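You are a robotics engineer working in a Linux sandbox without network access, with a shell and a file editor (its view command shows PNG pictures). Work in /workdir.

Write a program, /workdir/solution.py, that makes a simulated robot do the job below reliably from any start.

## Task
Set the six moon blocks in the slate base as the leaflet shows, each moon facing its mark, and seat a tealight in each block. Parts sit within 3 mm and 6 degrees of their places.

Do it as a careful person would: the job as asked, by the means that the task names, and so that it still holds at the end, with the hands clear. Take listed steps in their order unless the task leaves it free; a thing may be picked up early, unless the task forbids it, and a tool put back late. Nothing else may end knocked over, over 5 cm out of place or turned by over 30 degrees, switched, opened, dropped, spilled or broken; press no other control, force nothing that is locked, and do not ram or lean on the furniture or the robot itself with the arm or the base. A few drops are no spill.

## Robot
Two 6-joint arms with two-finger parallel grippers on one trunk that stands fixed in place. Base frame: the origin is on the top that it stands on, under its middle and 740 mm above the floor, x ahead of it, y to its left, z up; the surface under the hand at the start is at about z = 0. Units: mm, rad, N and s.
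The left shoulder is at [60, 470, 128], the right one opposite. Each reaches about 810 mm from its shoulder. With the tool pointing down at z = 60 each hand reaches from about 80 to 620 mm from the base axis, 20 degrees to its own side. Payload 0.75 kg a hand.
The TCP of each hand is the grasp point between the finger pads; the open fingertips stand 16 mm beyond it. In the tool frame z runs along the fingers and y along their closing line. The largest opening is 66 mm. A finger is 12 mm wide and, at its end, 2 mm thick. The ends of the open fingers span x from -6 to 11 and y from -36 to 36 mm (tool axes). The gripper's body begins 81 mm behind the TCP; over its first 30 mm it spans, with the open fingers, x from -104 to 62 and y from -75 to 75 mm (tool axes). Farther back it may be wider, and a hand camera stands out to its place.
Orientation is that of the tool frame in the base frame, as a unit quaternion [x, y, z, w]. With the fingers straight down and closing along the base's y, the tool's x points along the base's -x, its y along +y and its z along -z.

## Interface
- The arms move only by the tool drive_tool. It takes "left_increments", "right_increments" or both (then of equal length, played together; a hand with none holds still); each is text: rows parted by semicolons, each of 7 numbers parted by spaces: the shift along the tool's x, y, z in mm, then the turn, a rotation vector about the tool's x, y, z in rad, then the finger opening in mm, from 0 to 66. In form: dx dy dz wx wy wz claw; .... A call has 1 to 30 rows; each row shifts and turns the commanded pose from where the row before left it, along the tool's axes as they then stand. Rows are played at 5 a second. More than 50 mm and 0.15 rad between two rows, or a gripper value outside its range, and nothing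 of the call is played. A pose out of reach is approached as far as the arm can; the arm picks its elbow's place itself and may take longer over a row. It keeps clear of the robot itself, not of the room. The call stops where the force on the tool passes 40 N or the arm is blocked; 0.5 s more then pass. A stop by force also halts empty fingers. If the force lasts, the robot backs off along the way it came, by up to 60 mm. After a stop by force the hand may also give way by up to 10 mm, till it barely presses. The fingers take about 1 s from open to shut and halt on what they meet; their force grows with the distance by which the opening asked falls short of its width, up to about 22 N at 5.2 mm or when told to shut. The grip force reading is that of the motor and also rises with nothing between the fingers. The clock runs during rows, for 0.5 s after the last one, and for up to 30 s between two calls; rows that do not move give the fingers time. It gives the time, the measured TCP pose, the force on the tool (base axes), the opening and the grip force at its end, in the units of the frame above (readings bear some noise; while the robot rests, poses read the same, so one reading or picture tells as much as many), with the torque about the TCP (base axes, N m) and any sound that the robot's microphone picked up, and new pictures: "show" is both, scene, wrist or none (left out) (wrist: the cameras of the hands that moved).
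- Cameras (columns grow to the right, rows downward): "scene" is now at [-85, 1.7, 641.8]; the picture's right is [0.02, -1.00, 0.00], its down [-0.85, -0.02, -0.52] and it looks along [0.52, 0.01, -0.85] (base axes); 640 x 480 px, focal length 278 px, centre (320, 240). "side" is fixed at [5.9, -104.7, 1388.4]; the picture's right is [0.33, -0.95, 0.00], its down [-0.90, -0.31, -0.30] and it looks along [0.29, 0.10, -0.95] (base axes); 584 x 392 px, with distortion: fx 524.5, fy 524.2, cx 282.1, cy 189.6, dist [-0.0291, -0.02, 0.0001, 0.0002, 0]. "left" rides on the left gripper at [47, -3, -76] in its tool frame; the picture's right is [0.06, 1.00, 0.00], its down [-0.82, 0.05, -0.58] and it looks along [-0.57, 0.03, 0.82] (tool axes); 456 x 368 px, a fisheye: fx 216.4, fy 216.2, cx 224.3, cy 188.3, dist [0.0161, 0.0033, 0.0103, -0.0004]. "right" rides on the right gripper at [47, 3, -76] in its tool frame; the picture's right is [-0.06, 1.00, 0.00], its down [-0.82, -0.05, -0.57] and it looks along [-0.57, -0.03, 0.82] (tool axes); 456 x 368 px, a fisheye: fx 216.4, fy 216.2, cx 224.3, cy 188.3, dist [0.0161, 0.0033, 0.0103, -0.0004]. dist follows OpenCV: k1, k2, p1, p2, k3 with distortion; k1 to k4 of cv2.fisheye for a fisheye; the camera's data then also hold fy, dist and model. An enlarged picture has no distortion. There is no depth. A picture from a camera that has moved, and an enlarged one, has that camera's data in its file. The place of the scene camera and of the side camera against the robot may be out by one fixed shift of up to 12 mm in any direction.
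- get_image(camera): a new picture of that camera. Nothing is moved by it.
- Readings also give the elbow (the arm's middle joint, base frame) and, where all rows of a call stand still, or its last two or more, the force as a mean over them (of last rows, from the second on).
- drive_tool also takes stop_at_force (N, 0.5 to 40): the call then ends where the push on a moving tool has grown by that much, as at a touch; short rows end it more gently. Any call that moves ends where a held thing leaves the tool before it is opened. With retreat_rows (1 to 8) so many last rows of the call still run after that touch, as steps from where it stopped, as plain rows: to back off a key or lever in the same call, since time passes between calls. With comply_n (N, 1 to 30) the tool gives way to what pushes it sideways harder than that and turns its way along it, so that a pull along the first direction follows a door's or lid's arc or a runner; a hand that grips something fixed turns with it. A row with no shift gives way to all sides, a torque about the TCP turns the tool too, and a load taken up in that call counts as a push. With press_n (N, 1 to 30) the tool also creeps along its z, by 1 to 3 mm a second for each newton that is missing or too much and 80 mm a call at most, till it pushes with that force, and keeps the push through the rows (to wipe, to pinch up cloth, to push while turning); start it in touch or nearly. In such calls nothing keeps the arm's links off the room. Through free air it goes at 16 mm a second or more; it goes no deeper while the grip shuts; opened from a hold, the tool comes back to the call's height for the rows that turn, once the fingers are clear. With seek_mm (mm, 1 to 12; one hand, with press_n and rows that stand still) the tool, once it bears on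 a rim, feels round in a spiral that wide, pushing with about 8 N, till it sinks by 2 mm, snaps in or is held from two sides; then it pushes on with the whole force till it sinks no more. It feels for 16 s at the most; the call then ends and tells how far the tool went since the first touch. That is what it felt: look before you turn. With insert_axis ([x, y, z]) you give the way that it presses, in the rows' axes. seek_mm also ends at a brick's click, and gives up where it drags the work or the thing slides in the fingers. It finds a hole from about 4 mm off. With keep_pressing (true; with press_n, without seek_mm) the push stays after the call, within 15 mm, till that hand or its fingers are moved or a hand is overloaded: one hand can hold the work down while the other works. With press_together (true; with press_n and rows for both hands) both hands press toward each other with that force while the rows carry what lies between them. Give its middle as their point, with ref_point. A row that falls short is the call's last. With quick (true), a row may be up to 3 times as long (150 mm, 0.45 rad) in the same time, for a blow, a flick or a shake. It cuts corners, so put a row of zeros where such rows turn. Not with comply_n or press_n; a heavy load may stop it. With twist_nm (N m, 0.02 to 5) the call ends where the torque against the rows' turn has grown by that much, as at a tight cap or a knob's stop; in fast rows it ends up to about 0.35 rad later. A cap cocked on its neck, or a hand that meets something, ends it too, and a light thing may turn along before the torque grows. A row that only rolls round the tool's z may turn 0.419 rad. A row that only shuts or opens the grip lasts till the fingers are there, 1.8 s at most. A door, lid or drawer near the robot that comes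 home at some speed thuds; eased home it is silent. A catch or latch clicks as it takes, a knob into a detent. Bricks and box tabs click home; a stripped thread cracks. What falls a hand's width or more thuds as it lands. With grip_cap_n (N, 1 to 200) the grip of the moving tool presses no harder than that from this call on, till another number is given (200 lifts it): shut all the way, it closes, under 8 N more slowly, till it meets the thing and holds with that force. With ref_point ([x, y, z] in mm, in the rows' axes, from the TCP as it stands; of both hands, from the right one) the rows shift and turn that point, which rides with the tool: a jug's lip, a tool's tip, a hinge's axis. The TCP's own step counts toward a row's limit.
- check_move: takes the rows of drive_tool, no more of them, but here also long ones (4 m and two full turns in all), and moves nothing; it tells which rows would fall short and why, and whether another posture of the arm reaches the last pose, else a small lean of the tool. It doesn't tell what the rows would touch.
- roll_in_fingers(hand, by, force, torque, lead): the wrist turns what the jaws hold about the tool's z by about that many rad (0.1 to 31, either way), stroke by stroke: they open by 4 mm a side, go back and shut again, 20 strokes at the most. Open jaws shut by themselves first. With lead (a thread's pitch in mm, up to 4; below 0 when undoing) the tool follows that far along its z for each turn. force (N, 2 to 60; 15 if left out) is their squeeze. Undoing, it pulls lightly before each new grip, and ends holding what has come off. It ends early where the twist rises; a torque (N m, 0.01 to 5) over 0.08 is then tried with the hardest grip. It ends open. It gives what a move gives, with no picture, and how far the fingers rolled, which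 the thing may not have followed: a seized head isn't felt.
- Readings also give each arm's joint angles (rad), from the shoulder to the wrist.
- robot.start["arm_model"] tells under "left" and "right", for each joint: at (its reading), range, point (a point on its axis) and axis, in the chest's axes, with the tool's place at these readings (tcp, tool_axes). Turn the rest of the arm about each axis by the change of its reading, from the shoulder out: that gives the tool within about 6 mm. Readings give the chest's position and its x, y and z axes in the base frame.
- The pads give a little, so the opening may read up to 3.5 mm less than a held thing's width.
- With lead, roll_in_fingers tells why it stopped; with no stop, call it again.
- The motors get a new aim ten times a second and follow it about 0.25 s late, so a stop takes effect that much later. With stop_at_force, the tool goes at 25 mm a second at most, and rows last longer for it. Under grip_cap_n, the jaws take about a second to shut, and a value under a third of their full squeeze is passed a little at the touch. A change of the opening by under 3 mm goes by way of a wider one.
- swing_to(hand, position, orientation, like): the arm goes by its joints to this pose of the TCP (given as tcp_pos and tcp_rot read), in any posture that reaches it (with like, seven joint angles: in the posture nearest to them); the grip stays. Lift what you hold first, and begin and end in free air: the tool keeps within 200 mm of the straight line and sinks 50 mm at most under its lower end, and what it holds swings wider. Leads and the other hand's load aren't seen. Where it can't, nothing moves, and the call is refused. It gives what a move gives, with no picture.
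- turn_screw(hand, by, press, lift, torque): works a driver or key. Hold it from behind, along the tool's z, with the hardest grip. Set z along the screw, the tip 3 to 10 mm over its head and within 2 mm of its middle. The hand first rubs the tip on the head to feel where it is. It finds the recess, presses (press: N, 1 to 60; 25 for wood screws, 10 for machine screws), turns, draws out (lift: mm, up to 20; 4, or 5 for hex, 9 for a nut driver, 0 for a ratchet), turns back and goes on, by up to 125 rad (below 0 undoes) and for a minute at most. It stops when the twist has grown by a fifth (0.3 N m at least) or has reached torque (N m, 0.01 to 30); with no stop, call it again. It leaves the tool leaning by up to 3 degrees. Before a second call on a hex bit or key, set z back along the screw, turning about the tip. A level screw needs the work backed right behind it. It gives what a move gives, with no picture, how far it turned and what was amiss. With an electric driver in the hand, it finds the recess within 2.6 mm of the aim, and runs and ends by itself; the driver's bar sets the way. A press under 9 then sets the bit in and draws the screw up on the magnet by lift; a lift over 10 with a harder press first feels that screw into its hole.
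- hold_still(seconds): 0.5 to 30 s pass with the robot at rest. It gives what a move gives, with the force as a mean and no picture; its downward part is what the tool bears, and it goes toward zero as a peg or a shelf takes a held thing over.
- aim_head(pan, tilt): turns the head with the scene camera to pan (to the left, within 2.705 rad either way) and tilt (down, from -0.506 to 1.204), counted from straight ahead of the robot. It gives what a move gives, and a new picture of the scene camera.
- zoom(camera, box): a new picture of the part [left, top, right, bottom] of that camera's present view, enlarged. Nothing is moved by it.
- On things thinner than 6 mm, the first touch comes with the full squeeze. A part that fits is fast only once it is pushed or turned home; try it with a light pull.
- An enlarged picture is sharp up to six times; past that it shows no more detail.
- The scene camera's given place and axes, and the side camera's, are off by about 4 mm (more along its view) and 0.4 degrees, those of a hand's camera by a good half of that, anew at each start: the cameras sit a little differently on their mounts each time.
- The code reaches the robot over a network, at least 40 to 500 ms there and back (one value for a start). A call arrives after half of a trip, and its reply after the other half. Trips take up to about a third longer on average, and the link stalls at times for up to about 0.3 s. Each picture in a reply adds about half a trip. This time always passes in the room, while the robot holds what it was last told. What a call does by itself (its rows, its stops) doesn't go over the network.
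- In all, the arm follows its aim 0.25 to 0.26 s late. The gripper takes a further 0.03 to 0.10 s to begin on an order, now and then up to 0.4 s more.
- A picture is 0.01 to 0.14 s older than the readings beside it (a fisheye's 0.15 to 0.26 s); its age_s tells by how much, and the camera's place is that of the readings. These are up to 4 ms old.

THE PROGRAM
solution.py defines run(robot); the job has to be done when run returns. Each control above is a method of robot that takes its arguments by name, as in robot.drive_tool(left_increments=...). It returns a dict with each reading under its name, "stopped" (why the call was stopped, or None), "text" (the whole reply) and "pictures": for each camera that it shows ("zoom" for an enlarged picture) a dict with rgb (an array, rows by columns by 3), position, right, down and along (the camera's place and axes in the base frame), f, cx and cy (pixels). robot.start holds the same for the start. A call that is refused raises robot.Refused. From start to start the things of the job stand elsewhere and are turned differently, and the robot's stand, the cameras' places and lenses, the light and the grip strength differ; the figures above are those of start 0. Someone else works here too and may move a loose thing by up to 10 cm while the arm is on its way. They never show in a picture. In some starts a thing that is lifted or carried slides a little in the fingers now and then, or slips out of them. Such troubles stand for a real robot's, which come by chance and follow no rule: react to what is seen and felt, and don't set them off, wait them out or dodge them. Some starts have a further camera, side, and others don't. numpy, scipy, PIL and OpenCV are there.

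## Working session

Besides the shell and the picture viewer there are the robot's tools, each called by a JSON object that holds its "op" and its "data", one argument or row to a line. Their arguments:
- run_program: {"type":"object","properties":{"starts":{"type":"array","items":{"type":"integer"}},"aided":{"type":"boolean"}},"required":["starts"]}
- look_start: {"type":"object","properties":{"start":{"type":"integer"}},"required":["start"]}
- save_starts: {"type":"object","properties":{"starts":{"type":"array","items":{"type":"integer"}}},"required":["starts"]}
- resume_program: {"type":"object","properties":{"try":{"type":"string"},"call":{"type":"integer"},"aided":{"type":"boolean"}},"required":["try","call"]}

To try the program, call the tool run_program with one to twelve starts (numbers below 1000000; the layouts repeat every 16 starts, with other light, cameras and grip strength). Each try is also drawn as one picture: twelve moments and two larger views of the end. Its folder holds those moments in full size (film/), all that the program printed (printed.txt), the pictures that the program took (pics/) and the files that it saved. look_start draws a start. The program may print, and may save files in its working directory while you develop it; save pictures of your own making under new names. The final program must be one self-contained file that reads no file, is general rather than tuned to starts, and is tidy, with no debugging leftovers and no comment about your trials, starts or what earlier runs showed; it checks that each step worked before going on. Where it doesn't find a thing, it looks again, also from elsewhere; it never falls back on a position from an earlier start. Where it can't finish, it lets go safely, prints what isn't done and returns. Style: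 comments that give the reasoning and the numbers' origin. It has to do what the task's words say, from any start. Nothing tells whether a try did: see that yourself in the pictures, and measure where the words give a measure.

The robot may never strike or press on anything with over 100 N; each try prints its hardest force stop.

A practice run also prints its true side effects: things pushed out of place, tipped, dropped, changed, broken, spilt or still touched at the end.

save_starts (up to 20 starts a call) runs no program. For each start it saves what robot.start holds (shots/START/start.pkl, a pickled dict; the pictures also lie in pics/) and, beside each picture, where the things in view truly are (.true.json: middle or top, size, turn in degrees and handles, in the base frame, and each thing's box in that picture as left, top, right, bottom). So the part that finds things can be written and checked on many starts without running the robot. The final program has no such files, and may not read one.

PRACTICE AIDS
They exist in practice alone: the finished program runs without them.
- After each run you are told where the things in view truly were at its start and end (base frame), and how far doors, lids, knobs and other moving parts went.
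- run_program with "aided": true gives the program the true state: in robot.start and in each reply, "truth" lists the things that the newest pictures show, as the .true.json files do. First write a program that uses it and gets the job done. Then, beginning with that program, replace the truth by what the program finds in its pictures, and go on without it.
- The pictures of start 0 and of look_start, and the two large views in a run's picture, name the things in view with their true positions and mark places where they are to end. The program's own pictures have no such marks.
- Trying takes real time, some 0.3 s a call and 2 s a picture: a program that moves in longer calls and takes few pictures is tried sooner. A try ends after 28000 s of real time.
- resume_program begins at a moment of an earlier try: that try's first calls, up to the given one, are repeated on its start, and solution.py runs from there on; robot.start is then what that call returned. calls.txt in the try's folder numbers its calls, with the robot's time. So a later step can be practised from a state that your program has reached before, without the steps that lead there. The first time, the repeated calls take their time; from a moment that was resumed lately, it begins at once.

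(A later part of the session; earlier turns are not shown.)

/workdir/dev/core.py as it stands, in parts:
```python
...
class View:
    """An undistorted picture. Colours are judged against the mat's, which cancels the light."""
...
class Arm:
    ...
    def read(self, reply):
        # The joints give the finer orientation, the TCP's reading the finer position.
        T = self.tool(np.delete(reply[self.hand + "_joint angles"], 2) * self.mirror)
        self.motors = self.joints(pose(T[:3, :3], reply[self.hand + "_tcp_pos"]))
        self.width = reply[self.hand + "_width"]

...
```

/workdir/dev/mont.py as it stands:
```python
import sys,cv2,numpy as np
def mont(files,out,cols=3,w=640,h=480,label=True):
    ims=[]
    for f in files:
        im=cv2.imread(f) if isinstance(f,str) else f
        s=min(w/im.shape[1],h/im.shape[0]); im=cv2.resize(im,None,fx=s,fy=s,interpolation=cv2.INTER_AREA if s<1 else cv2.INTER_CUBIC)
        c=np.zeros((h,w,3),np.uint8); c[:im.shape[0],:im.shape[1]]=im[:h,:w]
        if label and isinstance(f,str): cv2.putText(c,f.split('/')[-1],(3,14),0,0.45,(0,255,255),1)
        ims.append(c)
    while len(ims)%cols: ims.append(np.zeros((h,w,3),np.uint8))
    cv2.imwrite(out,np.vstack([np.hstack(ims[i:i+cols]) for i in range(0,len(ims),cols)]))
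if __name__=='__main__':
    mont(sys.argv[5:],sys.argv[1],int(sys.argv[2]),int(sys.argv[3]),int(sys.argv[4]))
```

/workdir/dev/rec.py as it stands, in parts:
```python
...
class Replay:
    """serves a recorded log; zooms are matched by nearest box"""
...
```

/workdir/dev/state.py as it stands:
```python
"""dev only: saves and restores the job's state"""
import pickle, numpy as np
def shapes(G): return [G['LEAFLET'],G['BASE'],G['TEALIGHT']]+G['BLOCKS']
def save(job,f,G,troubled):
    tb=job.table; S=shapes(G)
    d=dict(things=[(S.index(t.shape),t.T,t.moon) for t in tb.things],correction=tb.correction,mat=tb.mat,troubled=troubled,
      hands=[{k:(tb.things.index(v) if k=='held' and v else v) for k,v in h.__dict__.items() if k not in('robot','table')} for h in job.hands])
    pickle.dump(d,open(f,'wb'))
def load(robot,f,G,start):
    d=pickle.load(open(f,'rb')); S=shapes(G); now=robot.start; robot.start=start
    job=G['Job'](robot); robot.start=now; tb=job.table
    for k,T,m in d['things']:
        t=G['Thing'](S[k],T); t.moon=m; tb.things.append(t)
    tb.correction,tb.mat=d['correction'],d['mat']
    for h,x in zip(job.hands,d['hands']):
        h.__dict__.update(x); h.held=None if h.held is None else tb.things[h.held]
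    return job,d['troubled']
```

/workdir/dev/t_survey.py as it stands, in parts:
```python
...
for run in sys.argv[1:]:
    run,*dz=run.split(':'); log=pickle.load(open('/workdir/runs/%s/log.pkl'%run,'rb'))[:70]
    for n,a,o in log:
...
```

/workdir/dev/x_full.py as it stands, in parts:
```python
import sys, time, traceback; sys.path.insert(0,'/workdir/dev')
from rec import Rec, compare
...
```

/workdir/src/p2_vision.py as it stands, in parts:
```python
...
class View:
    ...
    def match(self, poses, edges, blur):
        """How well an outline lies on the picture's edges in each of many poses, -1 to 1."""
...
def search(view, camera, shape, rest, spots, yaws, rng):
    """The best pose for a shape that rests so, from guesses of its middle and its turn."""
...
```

{"op": "run_program", "data": {
  "starts": [1,2],
  "aided": true
}}

```text
start 1: the program ran to its end; ended at 624 s after 290 calls; force stops 0; side effects: none; picture: runs/012_start1/film.png
truly, at the start (base frame, mm): slate base middle [336.0, -4.0, 8.0], turned -90.0 degrees; thin crescent moon block middle [223.0, -361.0, 23.0], turned -114.0 degrees; wide crescent moon block middle [198.0, 360.0, 26.0], turned 33.0 degrees; half moon block middle [113.0, -238.0, 29.0], turned 49.0 degrees; gibbous moon block middle [172.0, 264.0, 32.0], turned 91.0 degrees; nearly full moon block middle [464.0, -204.0, 35.0], turned -111.0 degrees; full moon block middle [462.0, 218.0, 38.0], turned 12.0 degrees; unlit tealight middle [174.0, -84.0, 9.0], turned 17.0 degrees; unlit tealight middle [292.0, 268.0, 9.0], turned 164.0 degrees; unlit tealight middle [456.0, 102.0, 9.0], turned 78.0 degrees; unlit tealight middle [180.0, 86.0, 9.0], turned 13.0 degrees; unlit tealight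 middle [319.0, -360.0, 9.0], turned -59.0 degrees; unlit tealight middle [247.0, -159.0, 9.0], turned 0.0 degrees; leaflet middle [629.0, -30.0, 133.0], turned -90.0 degrees
truly, at the end (base frame, mm): slate base middle [336.0, -4.0, 8.0], turned -90.0 degrees; thin crescent moon block middle [343.0, 156.0, 31.0], turned -90.0 degrees; wide crescent moon block middle [343.0, 93.0, 34.0], turned -90.0 degrees; half moon block middle [343.0, 28.0, 37.0], turned -90.0 degrees; gibbous moon block middle [343.0, -36.0, 40.0], turned -90.0 degrees; nearly full moon block middle [343.0, -99.0, 43.0], turned -90.0 degrees; full moon block middle [343.0, -164.0, 46.0], turned -89.0 degrees; unlit tealight middle [343.0, -99.0, 78.0], turned 76.0 degrees; unlit tealight middle [343.0, 157.0, 54.0], turned 96.0 degrees; unlit tealight middle [343.0, 28.0, 66.0], turned 24.0 degrees; unlit tealight middle [343.0, 93.0, 60.0], turned -66.0 degrees; unlit tealight middle [342.0, -164.0, 84.0], turned -64.0 degrees; unlit tealight middle [344.0, -36.0, 72.0], turned 80.0 degrees; tent spire middle [295.0, 700.0, 34.0], turned -90.0 degrees; new pane middle [210.0, -800.0, 12.0], turned -70.0 degrees
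All six blocks are set, each with its tealight.
real 809 cpu 116

start 2: the program ran to its end; ended at 322 s after 157 calls; force stops 0; side effects: moon block is still touched; moon block does not stay where it was left; picture: runs/012_start2/film.png
truly, at the start (base frame, mm): slate base middle [421.0, -44.0, 8.0], turned 78.0 degrees; thin crescent moon block middle [258.0, -245.0, 23.0], turned 144.0 degrees; wide crescent moon block middle [271.0, 417.0, 26.0], turned -17.0 degrees; half moon block middle [340.0, -362.0, 29.0], turned 121.0 degrees; gibbous moon block middle [316.0, 203.0, 32.0], turned -3.0 degrees; nearly full moon block middle [502.0, -304.0, 35.0], turned -28.0 degrees; full moon block middle [529.0, 323.0, 38.0], turned -92.0 degrees; unlit tealight middle [213.0, 177.0, 9.0], turned -87.0 degrees; unlit tealight middle [127.0, -44.0, 9.0], turned -166.0 degrees; unlit tealight middle [320.0, 337.0, 9.0], turned 171.0 degrees; unlit tealight middle [271.0, -67.0, 9.0], turned 61.0 degrees; unlit tealight middle [113.0, -310.0, 9.0], turned -112.0 degrees; unlit tealight middle [198.0, -158.0, 9.0], turned -68.0 degrees; leaflet middle [629.0, -30.0, 133.0], turned -90.0 degrees
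truly, at the end (base frame, mm): slate base middle [421.0, -44.0, 8.0], turned 78.0 degrees; thin crescent moon block middle [382.0, -200.0, 31.0], turned 78.0 degrees; wide crescent moon block middle [394.0, -137.0, 34.0], turned 79.0 degrees; half moon block middle [408.0, -75.0, 37.0], turned 78.0 degrees; gibbous moon block middle [421.0, -11.0, 40.0], turned 79.0 degrees; nearly full moon block middle [435.0, 51.0, 60.0], turned 78.0 degrees; full moon block middle [529.0, 323.0, 38.0], turned -92.0 degrees; unlit tealight middle [213.0, 177.0, 9.0], turned -87.0 degrees; unlit tealight middle [127.0, -44.0, 9.0], turned -166.0 degrees; unlit tealight middle [320.0, 337.0, 9.0], turned 171.0 degrees; unlit tealight middle [271.0, -67.0, 9.0], turned 61.0 degrees; unlit tealight middle [113.0, -310.0, 9.0], turned -112.0 degrees; unlit tealight middle [198.0, -158.0, 9.0], turned -68.0 degrees; leaflet middle [629.0, -30.0, 133.0], turned -90.0 degrees; tent spire middle [295.0, 700.0, 34.0], turned -90.0 degrees; top dome middle [215.0, 700.0, 23.0], turned -90.0 degrees
the thin crescent block is no longer where it was
the slate base is no longer where it was
Traceback (most recent call last):
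  File "solution.py", line 1515, in run
    try: run0(rb)
         ~~~~^^^^
  File "solution.py", line 1502, in run
    Job(robot).work()
    ~~~~~~~~~~~~~~~^^
  File "solution.py", line 1481, in work
    self.go_on()
    ~~~~~~~~~~^^
  File "solution.py", line 1489, in go_on
    self.recover()
    ~~~~~~~~~~~~^^
  File "solution.py", line 1470, in recover
    raise GivingUp("holding")
<run_path>.GivingUp: holding

real 404 cpu 71
```

```bash
cd /workdir; cat > dev/brief.py <<'E'
import sys,re
for r in sys.argv[1:]:
    L=open('/workdir/runs/%s/notes.txt'%r).read().split('\n'); out=[]; cur=None
    for l in L:
        if l.startswith('plan'): cur=[l.replace(' block','').replace('direct','d').replace('best','b')]; out.append(cur)
        elif l.startswith('###') and not l.startswith('### real') or l.startswith(('peek','mount')): out.append([l[:110]]); 
        elif cur is not None:
            m=re.match(r'\s+(line_up|entered) off (\S+)',l)
            if m: cur.append(m[1][0]+'%.1f'%float(m[2]))
            elif 'gripped' in l: cur.append('G')
            elif 'WIDE' in l: cur.append('W')
            elif l.strip().startswith('closeup'): cur.append('c'+re.search(r'sup (\S+)',l)[1])
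    print('==',r); print('\n'.join(' '.join(c) for c in out))
E
python3 dev/brief.py 012_start1 012_start2; tail -34 runs/012_start2/notes.txt | head -16 | cut -c1-250; grep -B4 -A6 "### the thin" runs/012_start2/notes.txt | cut -c1-200
```

```text
== 012_start1
mount {'x': array([-2.16, -1.42,  1.38])}
mount {'x': array([-4.61,  1.33, -2.05])}
plan thin crescent d inf b 5.2 right via [205.   0.] tilt 8 l1.9 l1.0 G l1.4 e-0.1 c1.0
plan thin crescent d 0.1 b 0.1 left final tilt 0 l2.0 l1.2 G l2.6 l1.6 e0.4 c1.0
plan wide crescent d 3.3 b 3.3 left final tilt 23 l0.9 G l0.9 e0.2 c1.0
plan half moon d 0.6 b 0.6 right final tilt 16 l0.9 G l1.7 l0.3 e-0.2 c0.96
plan gibbous moon d 0.9 b 0.9 left final tilt 23 l1.1 G l1.9 l1.0 e0.7 c1.0
plan nearly full moon d 0.0 b 0.0 right final tilt 0 l1.1 G l1.3 e0.0 c1.0
plan full moon d inf b 5.0 left via [205.   0.] tilt 0 l1.3 G l0.6 e0.1 c0.99
plan full moon d 0.0 b 0.0 right final tilt 0 l1.3 G l2.0 l0.8 e-0.0 c1.0
plan tealight d 3.4 b 3.4 left final tilt 0 l0.7 G l1.5 e0.7 c1.0
plan tealight d 3.4 b 3.4 left final tilt 0 l0.7 G l1.3 e1.4 c1.0
plan tealight d 3.6 b 3.6 left final tilt 8 l3.1 l1.6 G l0.3 e0.4 c1.0
plan tealight d 3.5 b 3.5 right final tilt 8 l0.8 G l1.4 e-0.5 c1.0
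plan tealight d 3.4 b 3.4 right final tilt 0 l0.9 G l2.9 l0.5 e0.7 c0.98
plan tealight d 3.4 b 3.4 right final tilt 0 l0.7 G l0.4 e0.1 c1.0
### All six blocks are set, each with its tealight.
== 012_start2
mount {'x': array([-3.01, -1.28,  2.61])}
mount {'x': array([-2.62,  2.85,  0.66])}
### the thin crescent block is no longer where it was
peek {'moon': array([ 0., -1.,  1., -1.])}
plan thin crescent d 0.1 b 0.1 right final tilt 0 l0.6 G l1.6 l2.0 l3.1 l1.8 l1.1 e1.1 c1.0
plan wide crescent d inf b 5.0 left via [240.   0.] tilt 0 l0.5 G l2.6 l1.4 e-0.0 c0.99
plan wide crescent d 0.0 b 0.0 right final tilt 0 l1.2 G l3.0 l1.6 e0.3 c0.99
plan half moon d 0.1 b 0.1 right final tilt 8 l0.9 G l1.7 l0.6 e0.6 c1.0
plan gibbous moon d 2.0 b 2.0 left final tilt 30 l0.8 G l1.3 e0.5 c1.0
plan nearly full moon d 2.3 b 2.3 right final tilt 30 l2.9 l0.6 G W
### the slate base is no longer where it was
### Traceback (most recent call last):
     entered off 0.50 [-0.02  0.23  0.5 ] [-0.06 -0.05 -0.24] sag [-1.0, -15.0, 13.0, -4.0, -12.0, -1.0] F [-0.6, 1.1, 1.6]
   check gibbous moon block [416. -14.  40.] sup 0.97 [-0.14  1.07] 0.7
   closeup gibbous moon block [416. -14.  40.] sup 1.0 [-0.08  0.72] 0.3
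-- call 145 t 296.4 missing []
plan nearly full moon block direct 2.3 best 2.3 right final tilt 30
  L40 t301.4 r at [ 489. -297.  112.] dT [ 0.29 -0.63 -0.74 -0.17  0.48 -0.02] sd [0.6 0.7 0.4] sup 124/124 ('tgt 1.00', array([ 0.03,  0.01, -0.01])) 
  L41 t304.5 r at [ 492. -302.   92.] dT [ 0.14  0.04 -0.05  0.03  0.04 -0.05] sd [0.6 0.7 0.4] sup 124/124 ('tgt 1.00', array([ 0., -0., -0.])) 
     line_up off 2.94 [ 3.24  1.17 32.6 ] [-0.17  0.16 -0.18] sag [2.0, -5.0, -6.0, -14.0, 8.0, 4.0] F [0.6, 1.1, 2.4]
  L42 t307.6 r at [ 489. -304.   92.] dT [-0.28 -0.31  0.21 -0.01 -0.01  0.02] sd [0.6 0.7 0.4] sup 124/124 ('tgt 1.00', array([-0.  ,  0.01,  0.  ])) 
     line_up off 0.57 [ 0.41 -1.42 32.26] [-0.01 -0.12 -0.28] sag [2.0, -5.0, -6.0, -11.0, 7.0, -0.0] F [1.1, 0.2, 3.3]
    gripped w 51.2 grip err [-0.57 -0.29  0.77  0.1   0.1  -0.07]
  L43 t317.8 r at [431.  34. 148.] dT [ 1.96  1.53  0.21 -0.08  0.24 -0.31] sd [0.2 0.2 0.4] sup 207/214 ('tgt 1.00', array([-0.19,  0.04,  0.02])) ('held 0.94', array([-0.43, -0.04, -0.12, -0.09,  0.48, -0.06]))
  L44 t321.5 r at [428.  39.  85.] dT [-0.41 -0.63  0.17  0.16  0.05 -0.08] sd [0.1 0.2 0.2] sup 176/184 ('tgt -1.00', array([-0.02,  0.  ,  0.  ])) ('held 0.96', array([ 0.01, -0.01, -0.07,  0.  , -0.06,  0.01]))
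  L45 t321.5 r WIDE at [428.  39.  85.] dT [-0.41 -0.64  0.16  0.15  0.06 -0.07] sd [0.1 0.2 0.2] sup 175/184 ('tgt -1.00', array([-0.02,  0.  ,  0.01])) ('held 0.95', array([ 0.  , -0.01, -0.07, -0.03, -0.06,  0.02]))
### the slate base is no longer where it was
-- call 157 t 321.5 missing []
  L4 t48.0 r at [ 330. -127.  163.] dT [-0.56 -0.61  3.4   0.08 -0.08 -0.1 ] sd [0.2 0.4 0.2] sup 536/545  
-- call 30 t 48.0 missing []
  L5 t55.2 r at [ 345. -224.   78.] dT [ 4.16 -0.7  -0.4   0.06  0.59  0.04] sd [0.2 0.1 0.2] sup 131/269 ('tgt 0.03', array([ 0.02, -0.03,  0.  ])) 
  L6 t55.2 r WIDE at [ 345. -224.   78.] dT [ 4.16 -0.7  -0.4   0.06  0.59  0.04] sd [0.2 0.1 0.2] sup 134/269 ('tgt 0.06', array([ 0.05, -0.08,  0.  ])) 
### the thin crescent block is no longer where it was
-- call 32 t 55.2 missing []
   check thin crescent block [ 252. -247.   23.] sup 0.0 [0. 0.] -0.0
   closeup thin crescent block [ 252. -247.   23.] sup 0.0 [0. 0.] -0.0
  L7 t77.5 r at [ 273. -263.   79.] dT [ 4.01 -1.88 -0.46 -0.07  0.49  0.15] sd [0.2 0.4 0.2] sup 175/178 ('tgt 1.00', array([-0.61,  0.37, -0.02])) 
peek {'moon': array([ 0., -1.,  1., -1.])}
-- call 43 t 77.5 missing []
```

```bash
cd /workdir; python3 dev/mont.py /tmp/m.png 3 456 456 runs/012_start2/look043.jpg runs/012_start2/look044.jpg runs/012_start2/look005.jpg;  grep -A8 "plan tealight" runs/012_start1/notes.txt | head -30 | cut -c1-220
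```

```text
plan tealight direct 3.4 best 3.4 left final tilt 0
  L51 t409.3 l at [284. 262.  64.] dT [-0.54 -1.2  -0.27  0.01  0.7   0.  ] sd [0.4 0.6 0.5] sup 87/88 ('tgt 1.00', array([-0.02, -0.4 , -0.  ])) 
  L52 t412.4 l at [288. 267.  42.] dT [ 0.54  0.47 -0.04  0.1  -0.55  0.03] sd [0.4 0.7 0.5] sup 70/70 ('tgt 1.00', array([-0.08, -0.05, -0.  ])) 
     line_up off 0.65 [-0.01 -1.08 16.56] [ 0.4  -0.32 -0.17] sag [0.0, -1.0, -2.0, 3.0, 3.0, -2.0] F [2.3, -0.8, 3.1]
    gripped w 36.6 grip err [-0.03  0.44 -0.77  0.06  0.54 -0.14]
  L53 t421.2 l at [334. 154. 102.] dT [ 0.37 -0.96  0.84  0.34 -0.27 -0.02] sd [0.2 0.3 0.2] sup 245/249 ('tgt 1.00', array([-0.02, -0.18, -0.03])) ('held 0.88', array([-0.53,  0.07,  0.82, -0.01,  0.  ,  0.  ]))
  L54 t424.7 l at [338. 157.  88.] dT [ 0.21 -0.12  0.15  0.01  0.07 -0.07] sd [0.2 0.3 0.2] sup 214/226 ('tgt 0.97', array([ 0.01, -0.07, -0.01])) ('held 0.85', array([-0.06,  0.05,  0.11, -0.01,  0.  ,  0.  ]))
     line_up off 1.53 [ 0.84  0.98 17.04] [ 0.2  -0.12 -0.16] sag [1.0, -3.0, -0.0, -1.0, -2.0, -4.0] F [0.5, -1.5, 2.0]
  L55 t428.3 l at [338. 156.  71.] dT [-0.19 -0.11 -0.28 -0.12  0.15 -0.09] sd [0.1 0.2 0.2] sup 177/198 ('tgt 0.88', array([-0.06,  0.11, -0.04])) ('held 0.76', array([ 0.04, -0.02, -0.12, -0.01,  0.  ,  0.  ]))
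--
plan tealight direct 3.4 best 3.4 left final tilt 0
  L56 t444.8 l at [172.  83.  62.] dT [-0.18 -0.59  0.22  0.1  -0.11  0.15] sd [0.9 0.9 0.7] sup 58/58 ('tgt 1.00', array([-0.03, -0.  , -0.  ])) 
  L57 t447.6 l at [174.  85.  41.] dT [ 0.06 -0.   -0.2  -0.06 -0.28 -0.08] sd [0.8 0.8 0.6] sup 46/46 ('tgt 1.00', array([-0.04,  0.  ,  0.  ])) 
     line_up off 0.67 [-1.09 -0.83 16.32] [ 0.17 -0.06 -0.34] sag [1.0, -4.0, 1.0, -8.0, -2.0, 1.0] F [0.1, -0.9, 3.6]
    gripped w 36.4 grip err [ 0.54 -0.73 -0.11  0.15  0.21 -0.42]
  L58 t456.6 l at [337.  90. 110.] dT [ 0.53 -1.02  0.08  0.31 -0.25 -0.04] sd [0.1 0.2 0.1] sup 360/384 ('tgt 0.98', array([0.05, 0.12, 0.  ])) ('held 0.85', array([-0.19,  0.13,  0.86, -0.  ,  0.  ,  0.  ]))
  L59 t460.0 l at [336.  93.  94.] dT [-0.08 -0.08  0.27 -0.12  0.03 -0.08] sd [0.1 0.2 0.1] sup 298/332 ('tgt 0.91', array([ 0.01, -0.  ,  0.01])) ('held 0.82', array([ 0.02, -0.  , -0.02, -0.  ,  0.  ,  0.  ]))
     line_up off 1.33 [-2.09  0.08 15.57] [-0.23  0.08  0.03] sag [-3.0, -2.0, -3.0, 2.0, -0.0, -4.0] F [-1.5, 0.3, 1.8]
  L60 t463.4 l at [338.  92.  78.] dT [-0.09 -0.06 -0.2  -0.04  0.09  0.01] sd [0.1 0.2 0.1] sup 271/304 ('tgt 1.00', array([ 0.04, -0.05, -0.01])) ('held 0.78', array([ 2.55, -0.38, -3.18, -0.01, -0.02, -0.  ]))
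--
plan tealight direct 3.6 best 3.6 left final tilt 8
  L61 t480.3 l at [443.  97.  63.] dT [ 0.32 -0.85  0.4   0.27 -0.21 -0.08] sd [0.4 0.7 0.4] sup 114/117 ('tgt 1.00', array([ 0.59,  0.22, -0.  ])) 
  L62 t483.5 l at [447. 100.  43.] dT [-0.02 -0.15 -0.36 -0.14  0.03 -0.09] sd [0.5 0.7 0.4] sup 79/79 ('tgt 1.00', array([0.11, 0.  , 0.  ])) 
     line_up off 3.08 [-2.52 -3.77 17.64] [-0.24 -0.15 -0.54] sag [1.0, -2.0, 1.0, 5.0, -5.0, -7.0] F [0.9, 0.3, 2.9]
  L63 t486.8 l at [450. 103.  41.] dT [ 0.27  0.01  0.07 -0.18 -0.08  0.01] sd [0.5 0.7 0.4] sup 71/71 ('tgt 1.00', array([-0.08, -0.  , -0.  ])) 
     line_up off 1.55 [ 0.73  0.09 15.69] [ 0.17 -0.3   0.19] sag [-1.0, -4.0, 3.0, 1.0, -3.0, -3.0] F [0.2, -0.7, 3.4]
    gripped w 36.3 grip err [-0.81 -0.82  0.38  0.3   0.19  0.08]
  L64 t495.3 l at [334.  29. 116.] dT [-0.3  -1.24 -0.02  0.16  0.27  0.06] sd [0.1 0.2 0.2] sup 382/399 ('tgt 1.00', array([0.05, 0.04, 0.01])) ('held 0.91', array([ 0.03,  0.12,  0.35,  0.01,  0.  , -0.  ]))
  L65 t498.7 l at [336.  30.  99.] dT [ 0.13  0.22 -0.18  0.03 -0.03 -0.01] sd [0.1 0.1 0.2] sup 394/415 ('tgt 0.95', array([ 0.01, -0.  , -0.04])) ('held 0.94', array([ 0.03, -0.  , -0.11,  0.01,  0.01, -0.  ]))
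--
```

View /tmp/m.png

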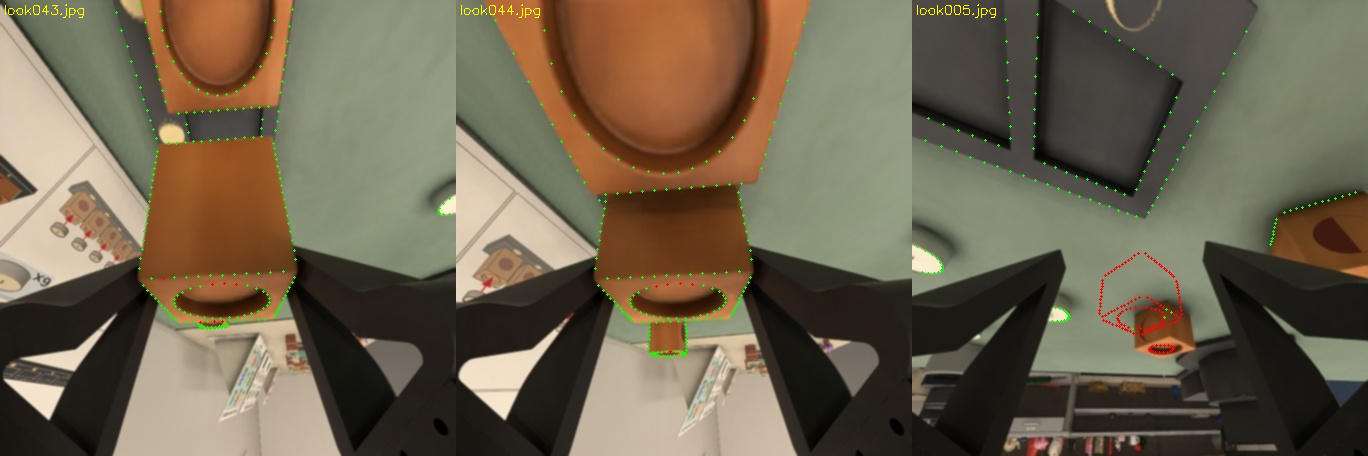

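```bash
cd /workdir; grep -A4 "L60 " runs/012_start1/notes.txt | cut -c1-220; python3 - <<'E'
import cv2,numpy as np
ims=[cv2.resize(cv2.imread('runs/012_start1/look%03d.jpg'%k)[150:380,110:340],None,fx=2.2,fy=2.2,interpolation=cv2.INTER_CUBIC) for k in (55,59,60)]
cv2.imwrite('/tmp/m.png',np.hstack(ims))
E
```

```text
  L60 t463.4 l at [338.  92.  78.] dT [-0.09 -0.06 -0.2  -0.04  0.09  0.01] sd [0.1 0.2 0.1] sup 271/304 ('tgt 1.00', array([ 0.04, -0.05, -0.01])) ('held 0.78', array([ 2.55, -0.38, -3.18, -0.01, -0.02, -0.  ]))
     entered off 1.37 [-2.46 -0.53  1.37] [-0.09  0.22 -0.09] sag [-3.0, -2.0, -3.0, 2.0, -0.0, -4.0] F [0.1, -1.3, 2.5]
   check thin crescent block [338. 156.  31.] sup 0.94 [-0.49  0.68] 1.3
   closeup tealight [338.  92.  61.] sup 1.0 [-0.64 -0.27] 0.0
-- call 218 t 473.7 missing []
```

View /tmp/m.png

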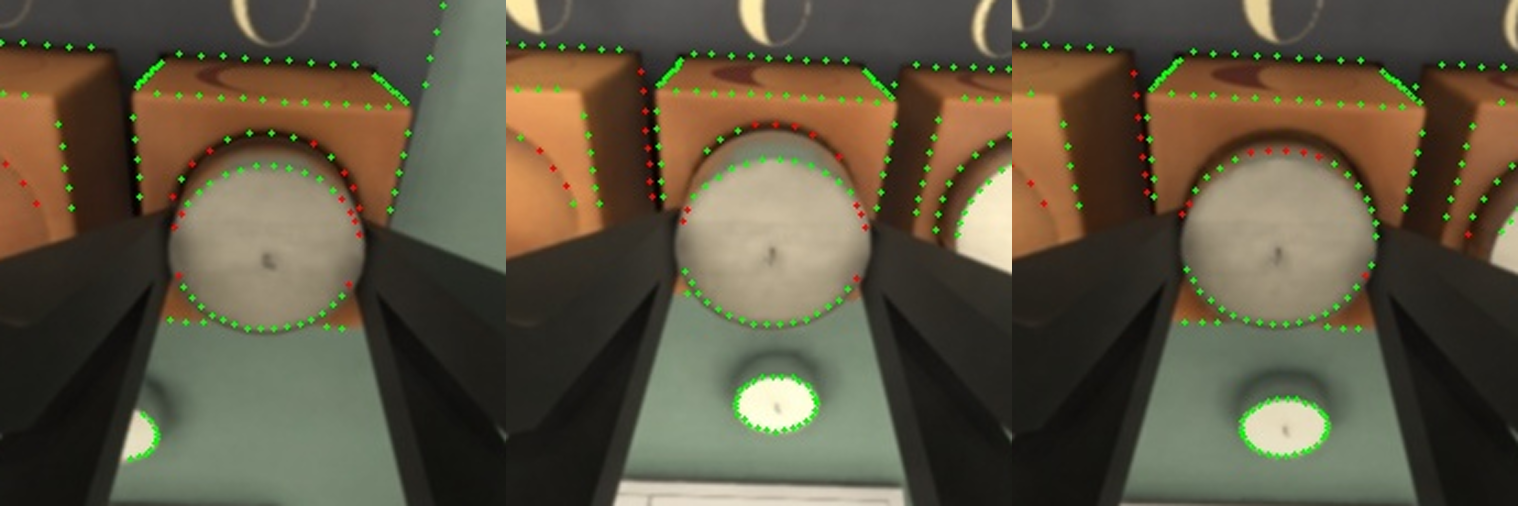

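```bash
cd /workdir; awk '$2>456 && $2<466' runs/012_start1/calls.txt; cat > solution.py <<'E'
import numpy as np, cv2, pickle
def run(robot):
    out=[]
    for k in range(2):
        for box in ([150,100,300,250],[180,130,270,220]):
            p=robot.zoom(camera='left',box=box)['pictures']['zoom']; out.append(p)
            print(box,p['rgb'].shape,p['f'],p['cx'],p['cy'],p['along'])
        robot.drive_tool(left_increments='0 0 -8 0 0 0 0; 0 0 -8 0 0 0 0; 0 0 0 0 0 0 0; 0 0 0 0 0 0 0')
    cv2.imwrite('zz.png',np.hstack([cv2.resize(p['rgb'],(456,456))[:,:,::-1] for p in out]))
E
```

```text
208 456.6 s drive_tool
209 456.7 s zoom
210 460.0 s drive_tool
211 460.2 s zoom
212 463.4 s drive_tool
213 463.6 s zoom
```

{"op": "resume_program", "data": {
  "try": "012_start1",
  "call": 213,
  "aided": true
}}

```text
start 1: the program ran to its end; ended at 465 s after 6 calls; force stops 0; side effects: moon light is still touched; picture: runs/013_start1/film.png
truly, at the start (base frame, mm): slate base middle [336.0, -4.0, 8.0], turned -90.0 degrees; thin crescent moon block middle [223.0, -361.0, 23.0], turned -114.0 degrees; wide crescent moon block middle [198.0, 360.0, 26.0], turned 33.0 degrees; half moon block middle [113.0, -238.0, 29.0], turned 49.0 degrees; gibbous moon block middle [172.0, 264.0, 32.0], turned 91.0 degrees; nearly full moon block middle [464.0, -204.0, 35.0], turned -111.0 degrees; full moon block middle [462.0, 218.0, 38.0], turned 12.0 degrees; unlit tealight middle [174.0, -84.0, 9.0], turned 17.0 degrees; unlit tealight middle [292.0, 268.0, 9.0], turned 164.0 degrees; unlit tealight middle [456.0, 102.0, 9.0], turned 78.0 degrees; unlit tealight middle [180.0, 86.0, 9.0], turned 13.0 degrees; unlit tealight middle [319.0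, -360.0, 9.0], turned -59.0 degrees; unlit tealight middle [247.0, -159.0, 9.0], turned 0.0 degrees; leaflet middle [629.0, -30.0, 133.0], turned -90.0 degrees
truly, at the end (base frame, mm): slate base middle [336.0, -4.0, 8.0], turned -90.0 degrees; thin crescent moon block middle [343.0, 157.0, 31.0], turned -90.0 degrees; wide crescent moon block middle [342.0, 93.0, 34.0], turned -90.0 degrees; half moon block middle [343.0, 28.0, 37.0], turned -90.0 degrees; gibbous moon block middle [343.0, -35.0, 40.0], turned -90.0 degrees; nearly full moon block middle [343.0, -99.0, 43.0], turned -90.0 degrees; full moon block middle [342.0, -163.0, 46.0], turned -90.0 degrees; unlit tealight middle [174.0, -84.0, 9.0], turned 17.0 degrees; unlit tealight middle [343.0, 156.0, 54.0], turned 96.0 degrees; unlit tealight middle [456.0, 102.0, 9.0], turned 78.0 degrees; unlit tealight middle [342.0, 96.0, 77.0], turned -66.0 degrees; unlit tealight middle [319.0, -360.0, 9.0], turned -59.0 degrees; unlit tealight middle [247.0, -159.0, 9.0], turned 0.0 degrees; leaflet middle [629.0, -30.0, 133.0], turned -90.0 degrees
[150, 100, 300, 250] (456, 456, 3) 597.3 225.4 271.0 [ 0.5349  0.0352 -0.8442]
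[180, 130, 270, 220] (456, 456, 3) 1056.0 224.4 296.7 [ 0.5334  0.0366 -0.8451]
[150, 100, 300, 250] (456, 456, 3) 597.3 225.4 271.0 [ 0.5229  0.0486 -0.8511]
[180, 130, 270, 220] (456, 456, 3) 1056.0 224.4 296.7 [ 0.523   0.0485 -0.851 ]
```

```bash
cd /workdir; ls -d runs/013*; cp runs/013_start1/zz.png /tmp/m.png
```

```text
runs/013_start1
```

View /tmp/m.png

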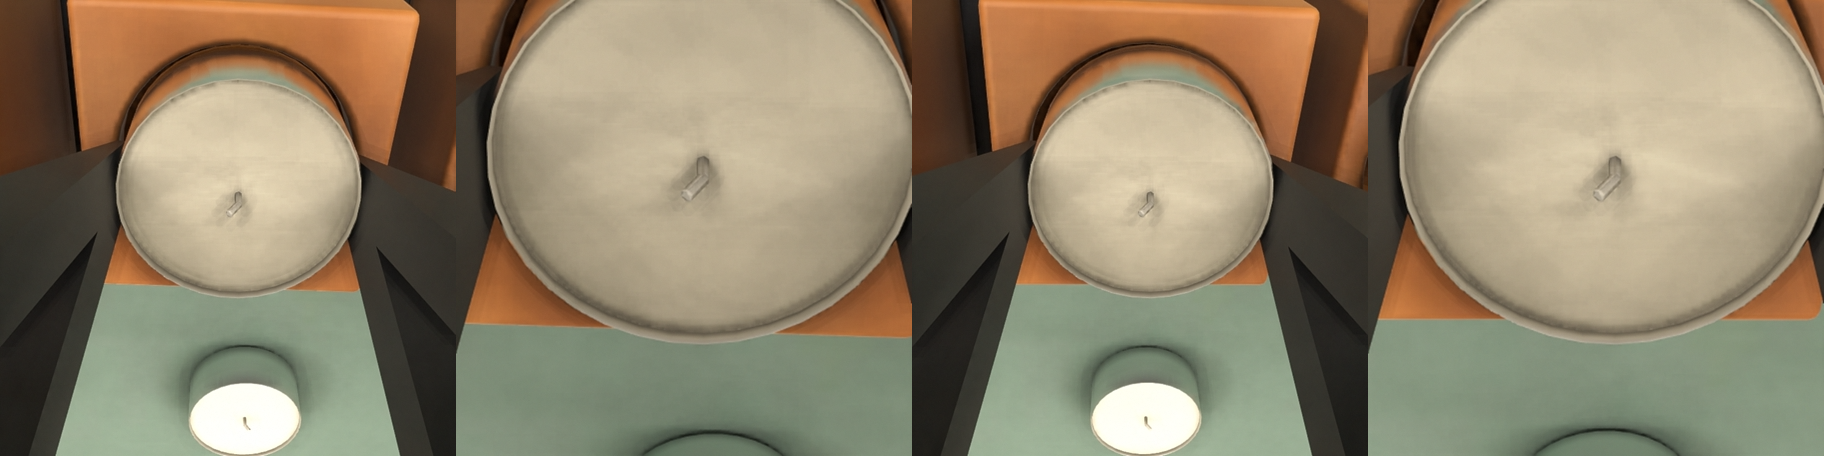

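```bash
cd /workdir; cat > dev/t_collect.py <<'E'
# replays a run with the same code and keeps the inputs of each look
import sys,pickle; sys.path.insert(0,'/workdir/dev')
import core; from core import *
from rec import *
import state
run=sys.argv[1]; rb=Replay('/workdir/runs/%s/log.pkl'%run); out=[]; S=state.shapes(vars(core))
def note(k,L):
    if k=='look':
        s=L['self']; out.append(dict(call=rb.i,hand=s.hand,guess=L['guess'],mount=s.mount,mat=s.mat,width=s.width,held=s.held and S.index(s.held.shape),grip=s.grip,x=L['fit'].x,
            things=[(S.index(t.shape),t.T) for t in L['things']],pic=rb.log[rb.i][2]['pictures']['zoom']))
core.note=note
try: core.run(rb)
except Exception as e: print(repr(e))
pickle.dump(out,open('/workdir/runs/%s/looks.pkl'%run,'wb')); print(len(out))
E
time python3 dev/t_collect.py 012_start1
cat > /tmp/a.py <<'E'
import sys,pickle; sys.path.insert(0,'/workdir/dev')
from core import *
Ls=[l for l in pickle.load(open('/workdir/runs/012_start1/looks.pkl','rb')) if l['held']==2]
ims=[]
for l in Ls[::3][:7]:
    v=View(l['pic'],l['mat']); c=v.rgb[205:335,160:290]; 
    r=c[...,0]/(c[...,1]+.03); b=c[...,2]/(c[...,1]+.03)
    print(c[70,65].round(2), c[50,65].round(2),c[25,65].round(2))
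    wax=np.exp(-((r-1.22)/.15)**2)*np.clip((c[...,1]-.4)/.4,0,1)
    col=[np.clip(c*v.mat,0,255)[...,::-1]]+[np.repeat(np.clip(a,0,255)[...,None],3,2) for a in ((r-.8)*300,wax*255)]
    ims.append(cv2.resize(np.vstack(col).astype(np.uint8),None,fx=1.7,fy=1.7))
cv2.imwrite('/tmp/m.png',np.hstack(ims))
E
python3 /tmp/a.py
```

```text
the half moon block is no longer where it was
the half moon block is no longer where it was
the half moon block is no longer where it was
the half moon block is no longer where it was
the right hand's picture doesn't match the map
the right hand's picture doesn't match the map
IndexError('list index out of range')
48
real	1m7.293s
user	0m56.341s
sys	0m12.977s
Traceback (most recent call last):
  File "/tmp/a.py", line 12, in <module>
    cv2.imwrite('/tmp/m.png',np.hstack(ims))
                             ~~~~~~~~~^^^^^
ValueError: need at least one array to concatenate
```

View /tmp/m.png

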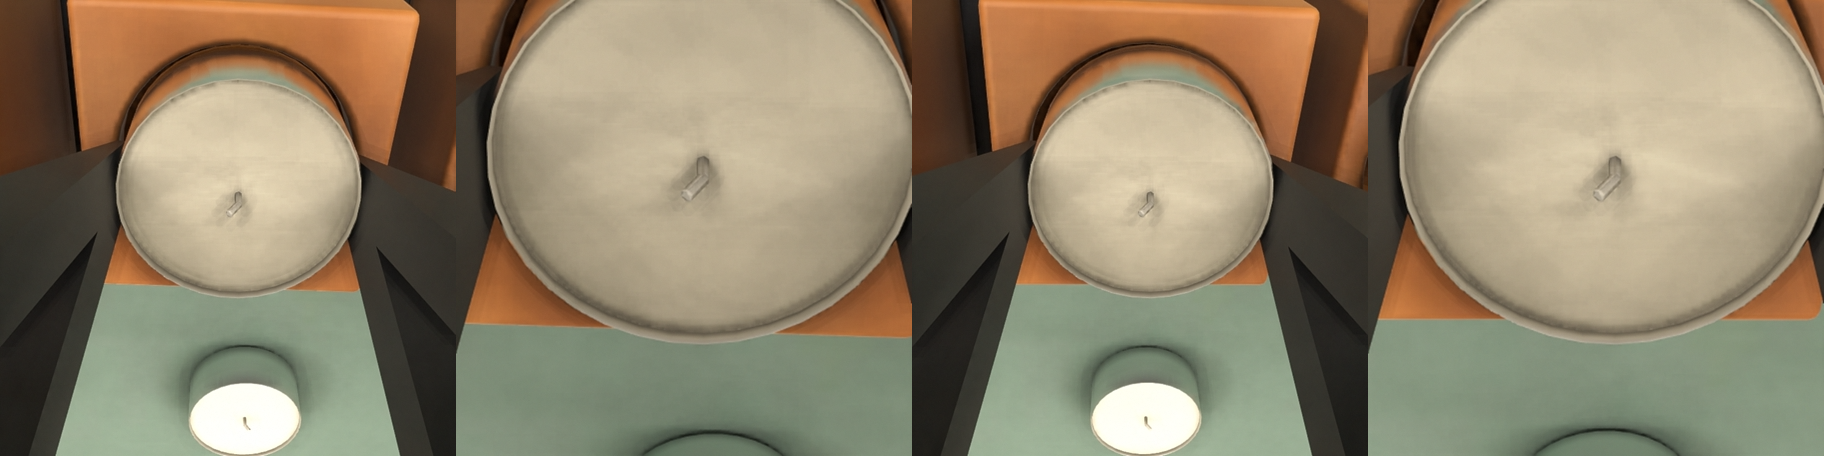

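```bash
cd /workdir; cat > /tmp/a.py <<'E'
import sys,pickle; sys.path.insert(0,'/workdir/dev')
from core import *
log=pickle.load(open('/workdir/runs/012_start1/log.pkl','rb')); last=None; mats={}; Ls=[]
for n,a,o in log:
    if 'left_width' in o: last=o
    if n=='zoom' and a['camera']!='scene':
        h=a['camera']; p=o['pictures']['zoom']
        if h not in mats: mats[h]=View(p).mat
        if 30<last[h+'_width']<40: Ls.append((h,p,mats[h]))
print(len(Ls)); pickle.dump(Ls,open('/tmp/held.pkl','wb'))
ims=[]
for h,p,m in Ls[::3][:7]:
    v=View(p,m); c=v.rgb[205:335,160:290]; 
    r=c[...,0]/(c[...,1]+.03); b=c[...,2]/(c[...,1]+.03)
    print(h,c[70,65].round(2), c[50,65].round(2),c[25,65].round(2))
    wax=np.exp(-((r-1.22)/.15)**2)*np.clip((c[...,1]-.4)/.4,0,1)
    col=[np.clip(c*v.mat,0,255)[...,::-1]]+[np.repeat(np.clip(a,0,255)[...,None],3,2) for a in ((r-.8)*300,wax*255)]
    ims.append(cv2.resize(np.vstack(col).astype(np.uint8),None,fx=1.7,fy=1.7))
cv2.imwrite('/tmp/m.png',np.hstack(ims))
E
python3 /tmp/a.py
```

```text
19
left [1.27 1.07 1.04] [1.36 1.15 1.13] [1.35 1.13 1.12]
left [1.17 0.98 0.95] [1.23 1.04 1.02] [1.25 1.05 1.04]
left [1.34 1.13 1.12] [1.29 1.09 1.07] [1.02 0.87 0.84]
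right [1.47 1.25 1.23] [1.28 1.09 1.07] [1.36 1.15 1.14]
right [1.28 1.09 1.08] [0.97 0.83 0.79] [1.17 0.99 0.97]
right [1.3 1.1 1.1] [0.97 0.82 0.79] [1.13 0.96 0.93]
right [1.2  1.02 0.98] [1.12 0.95 0.93] [1.28 1.09 1.07]
```

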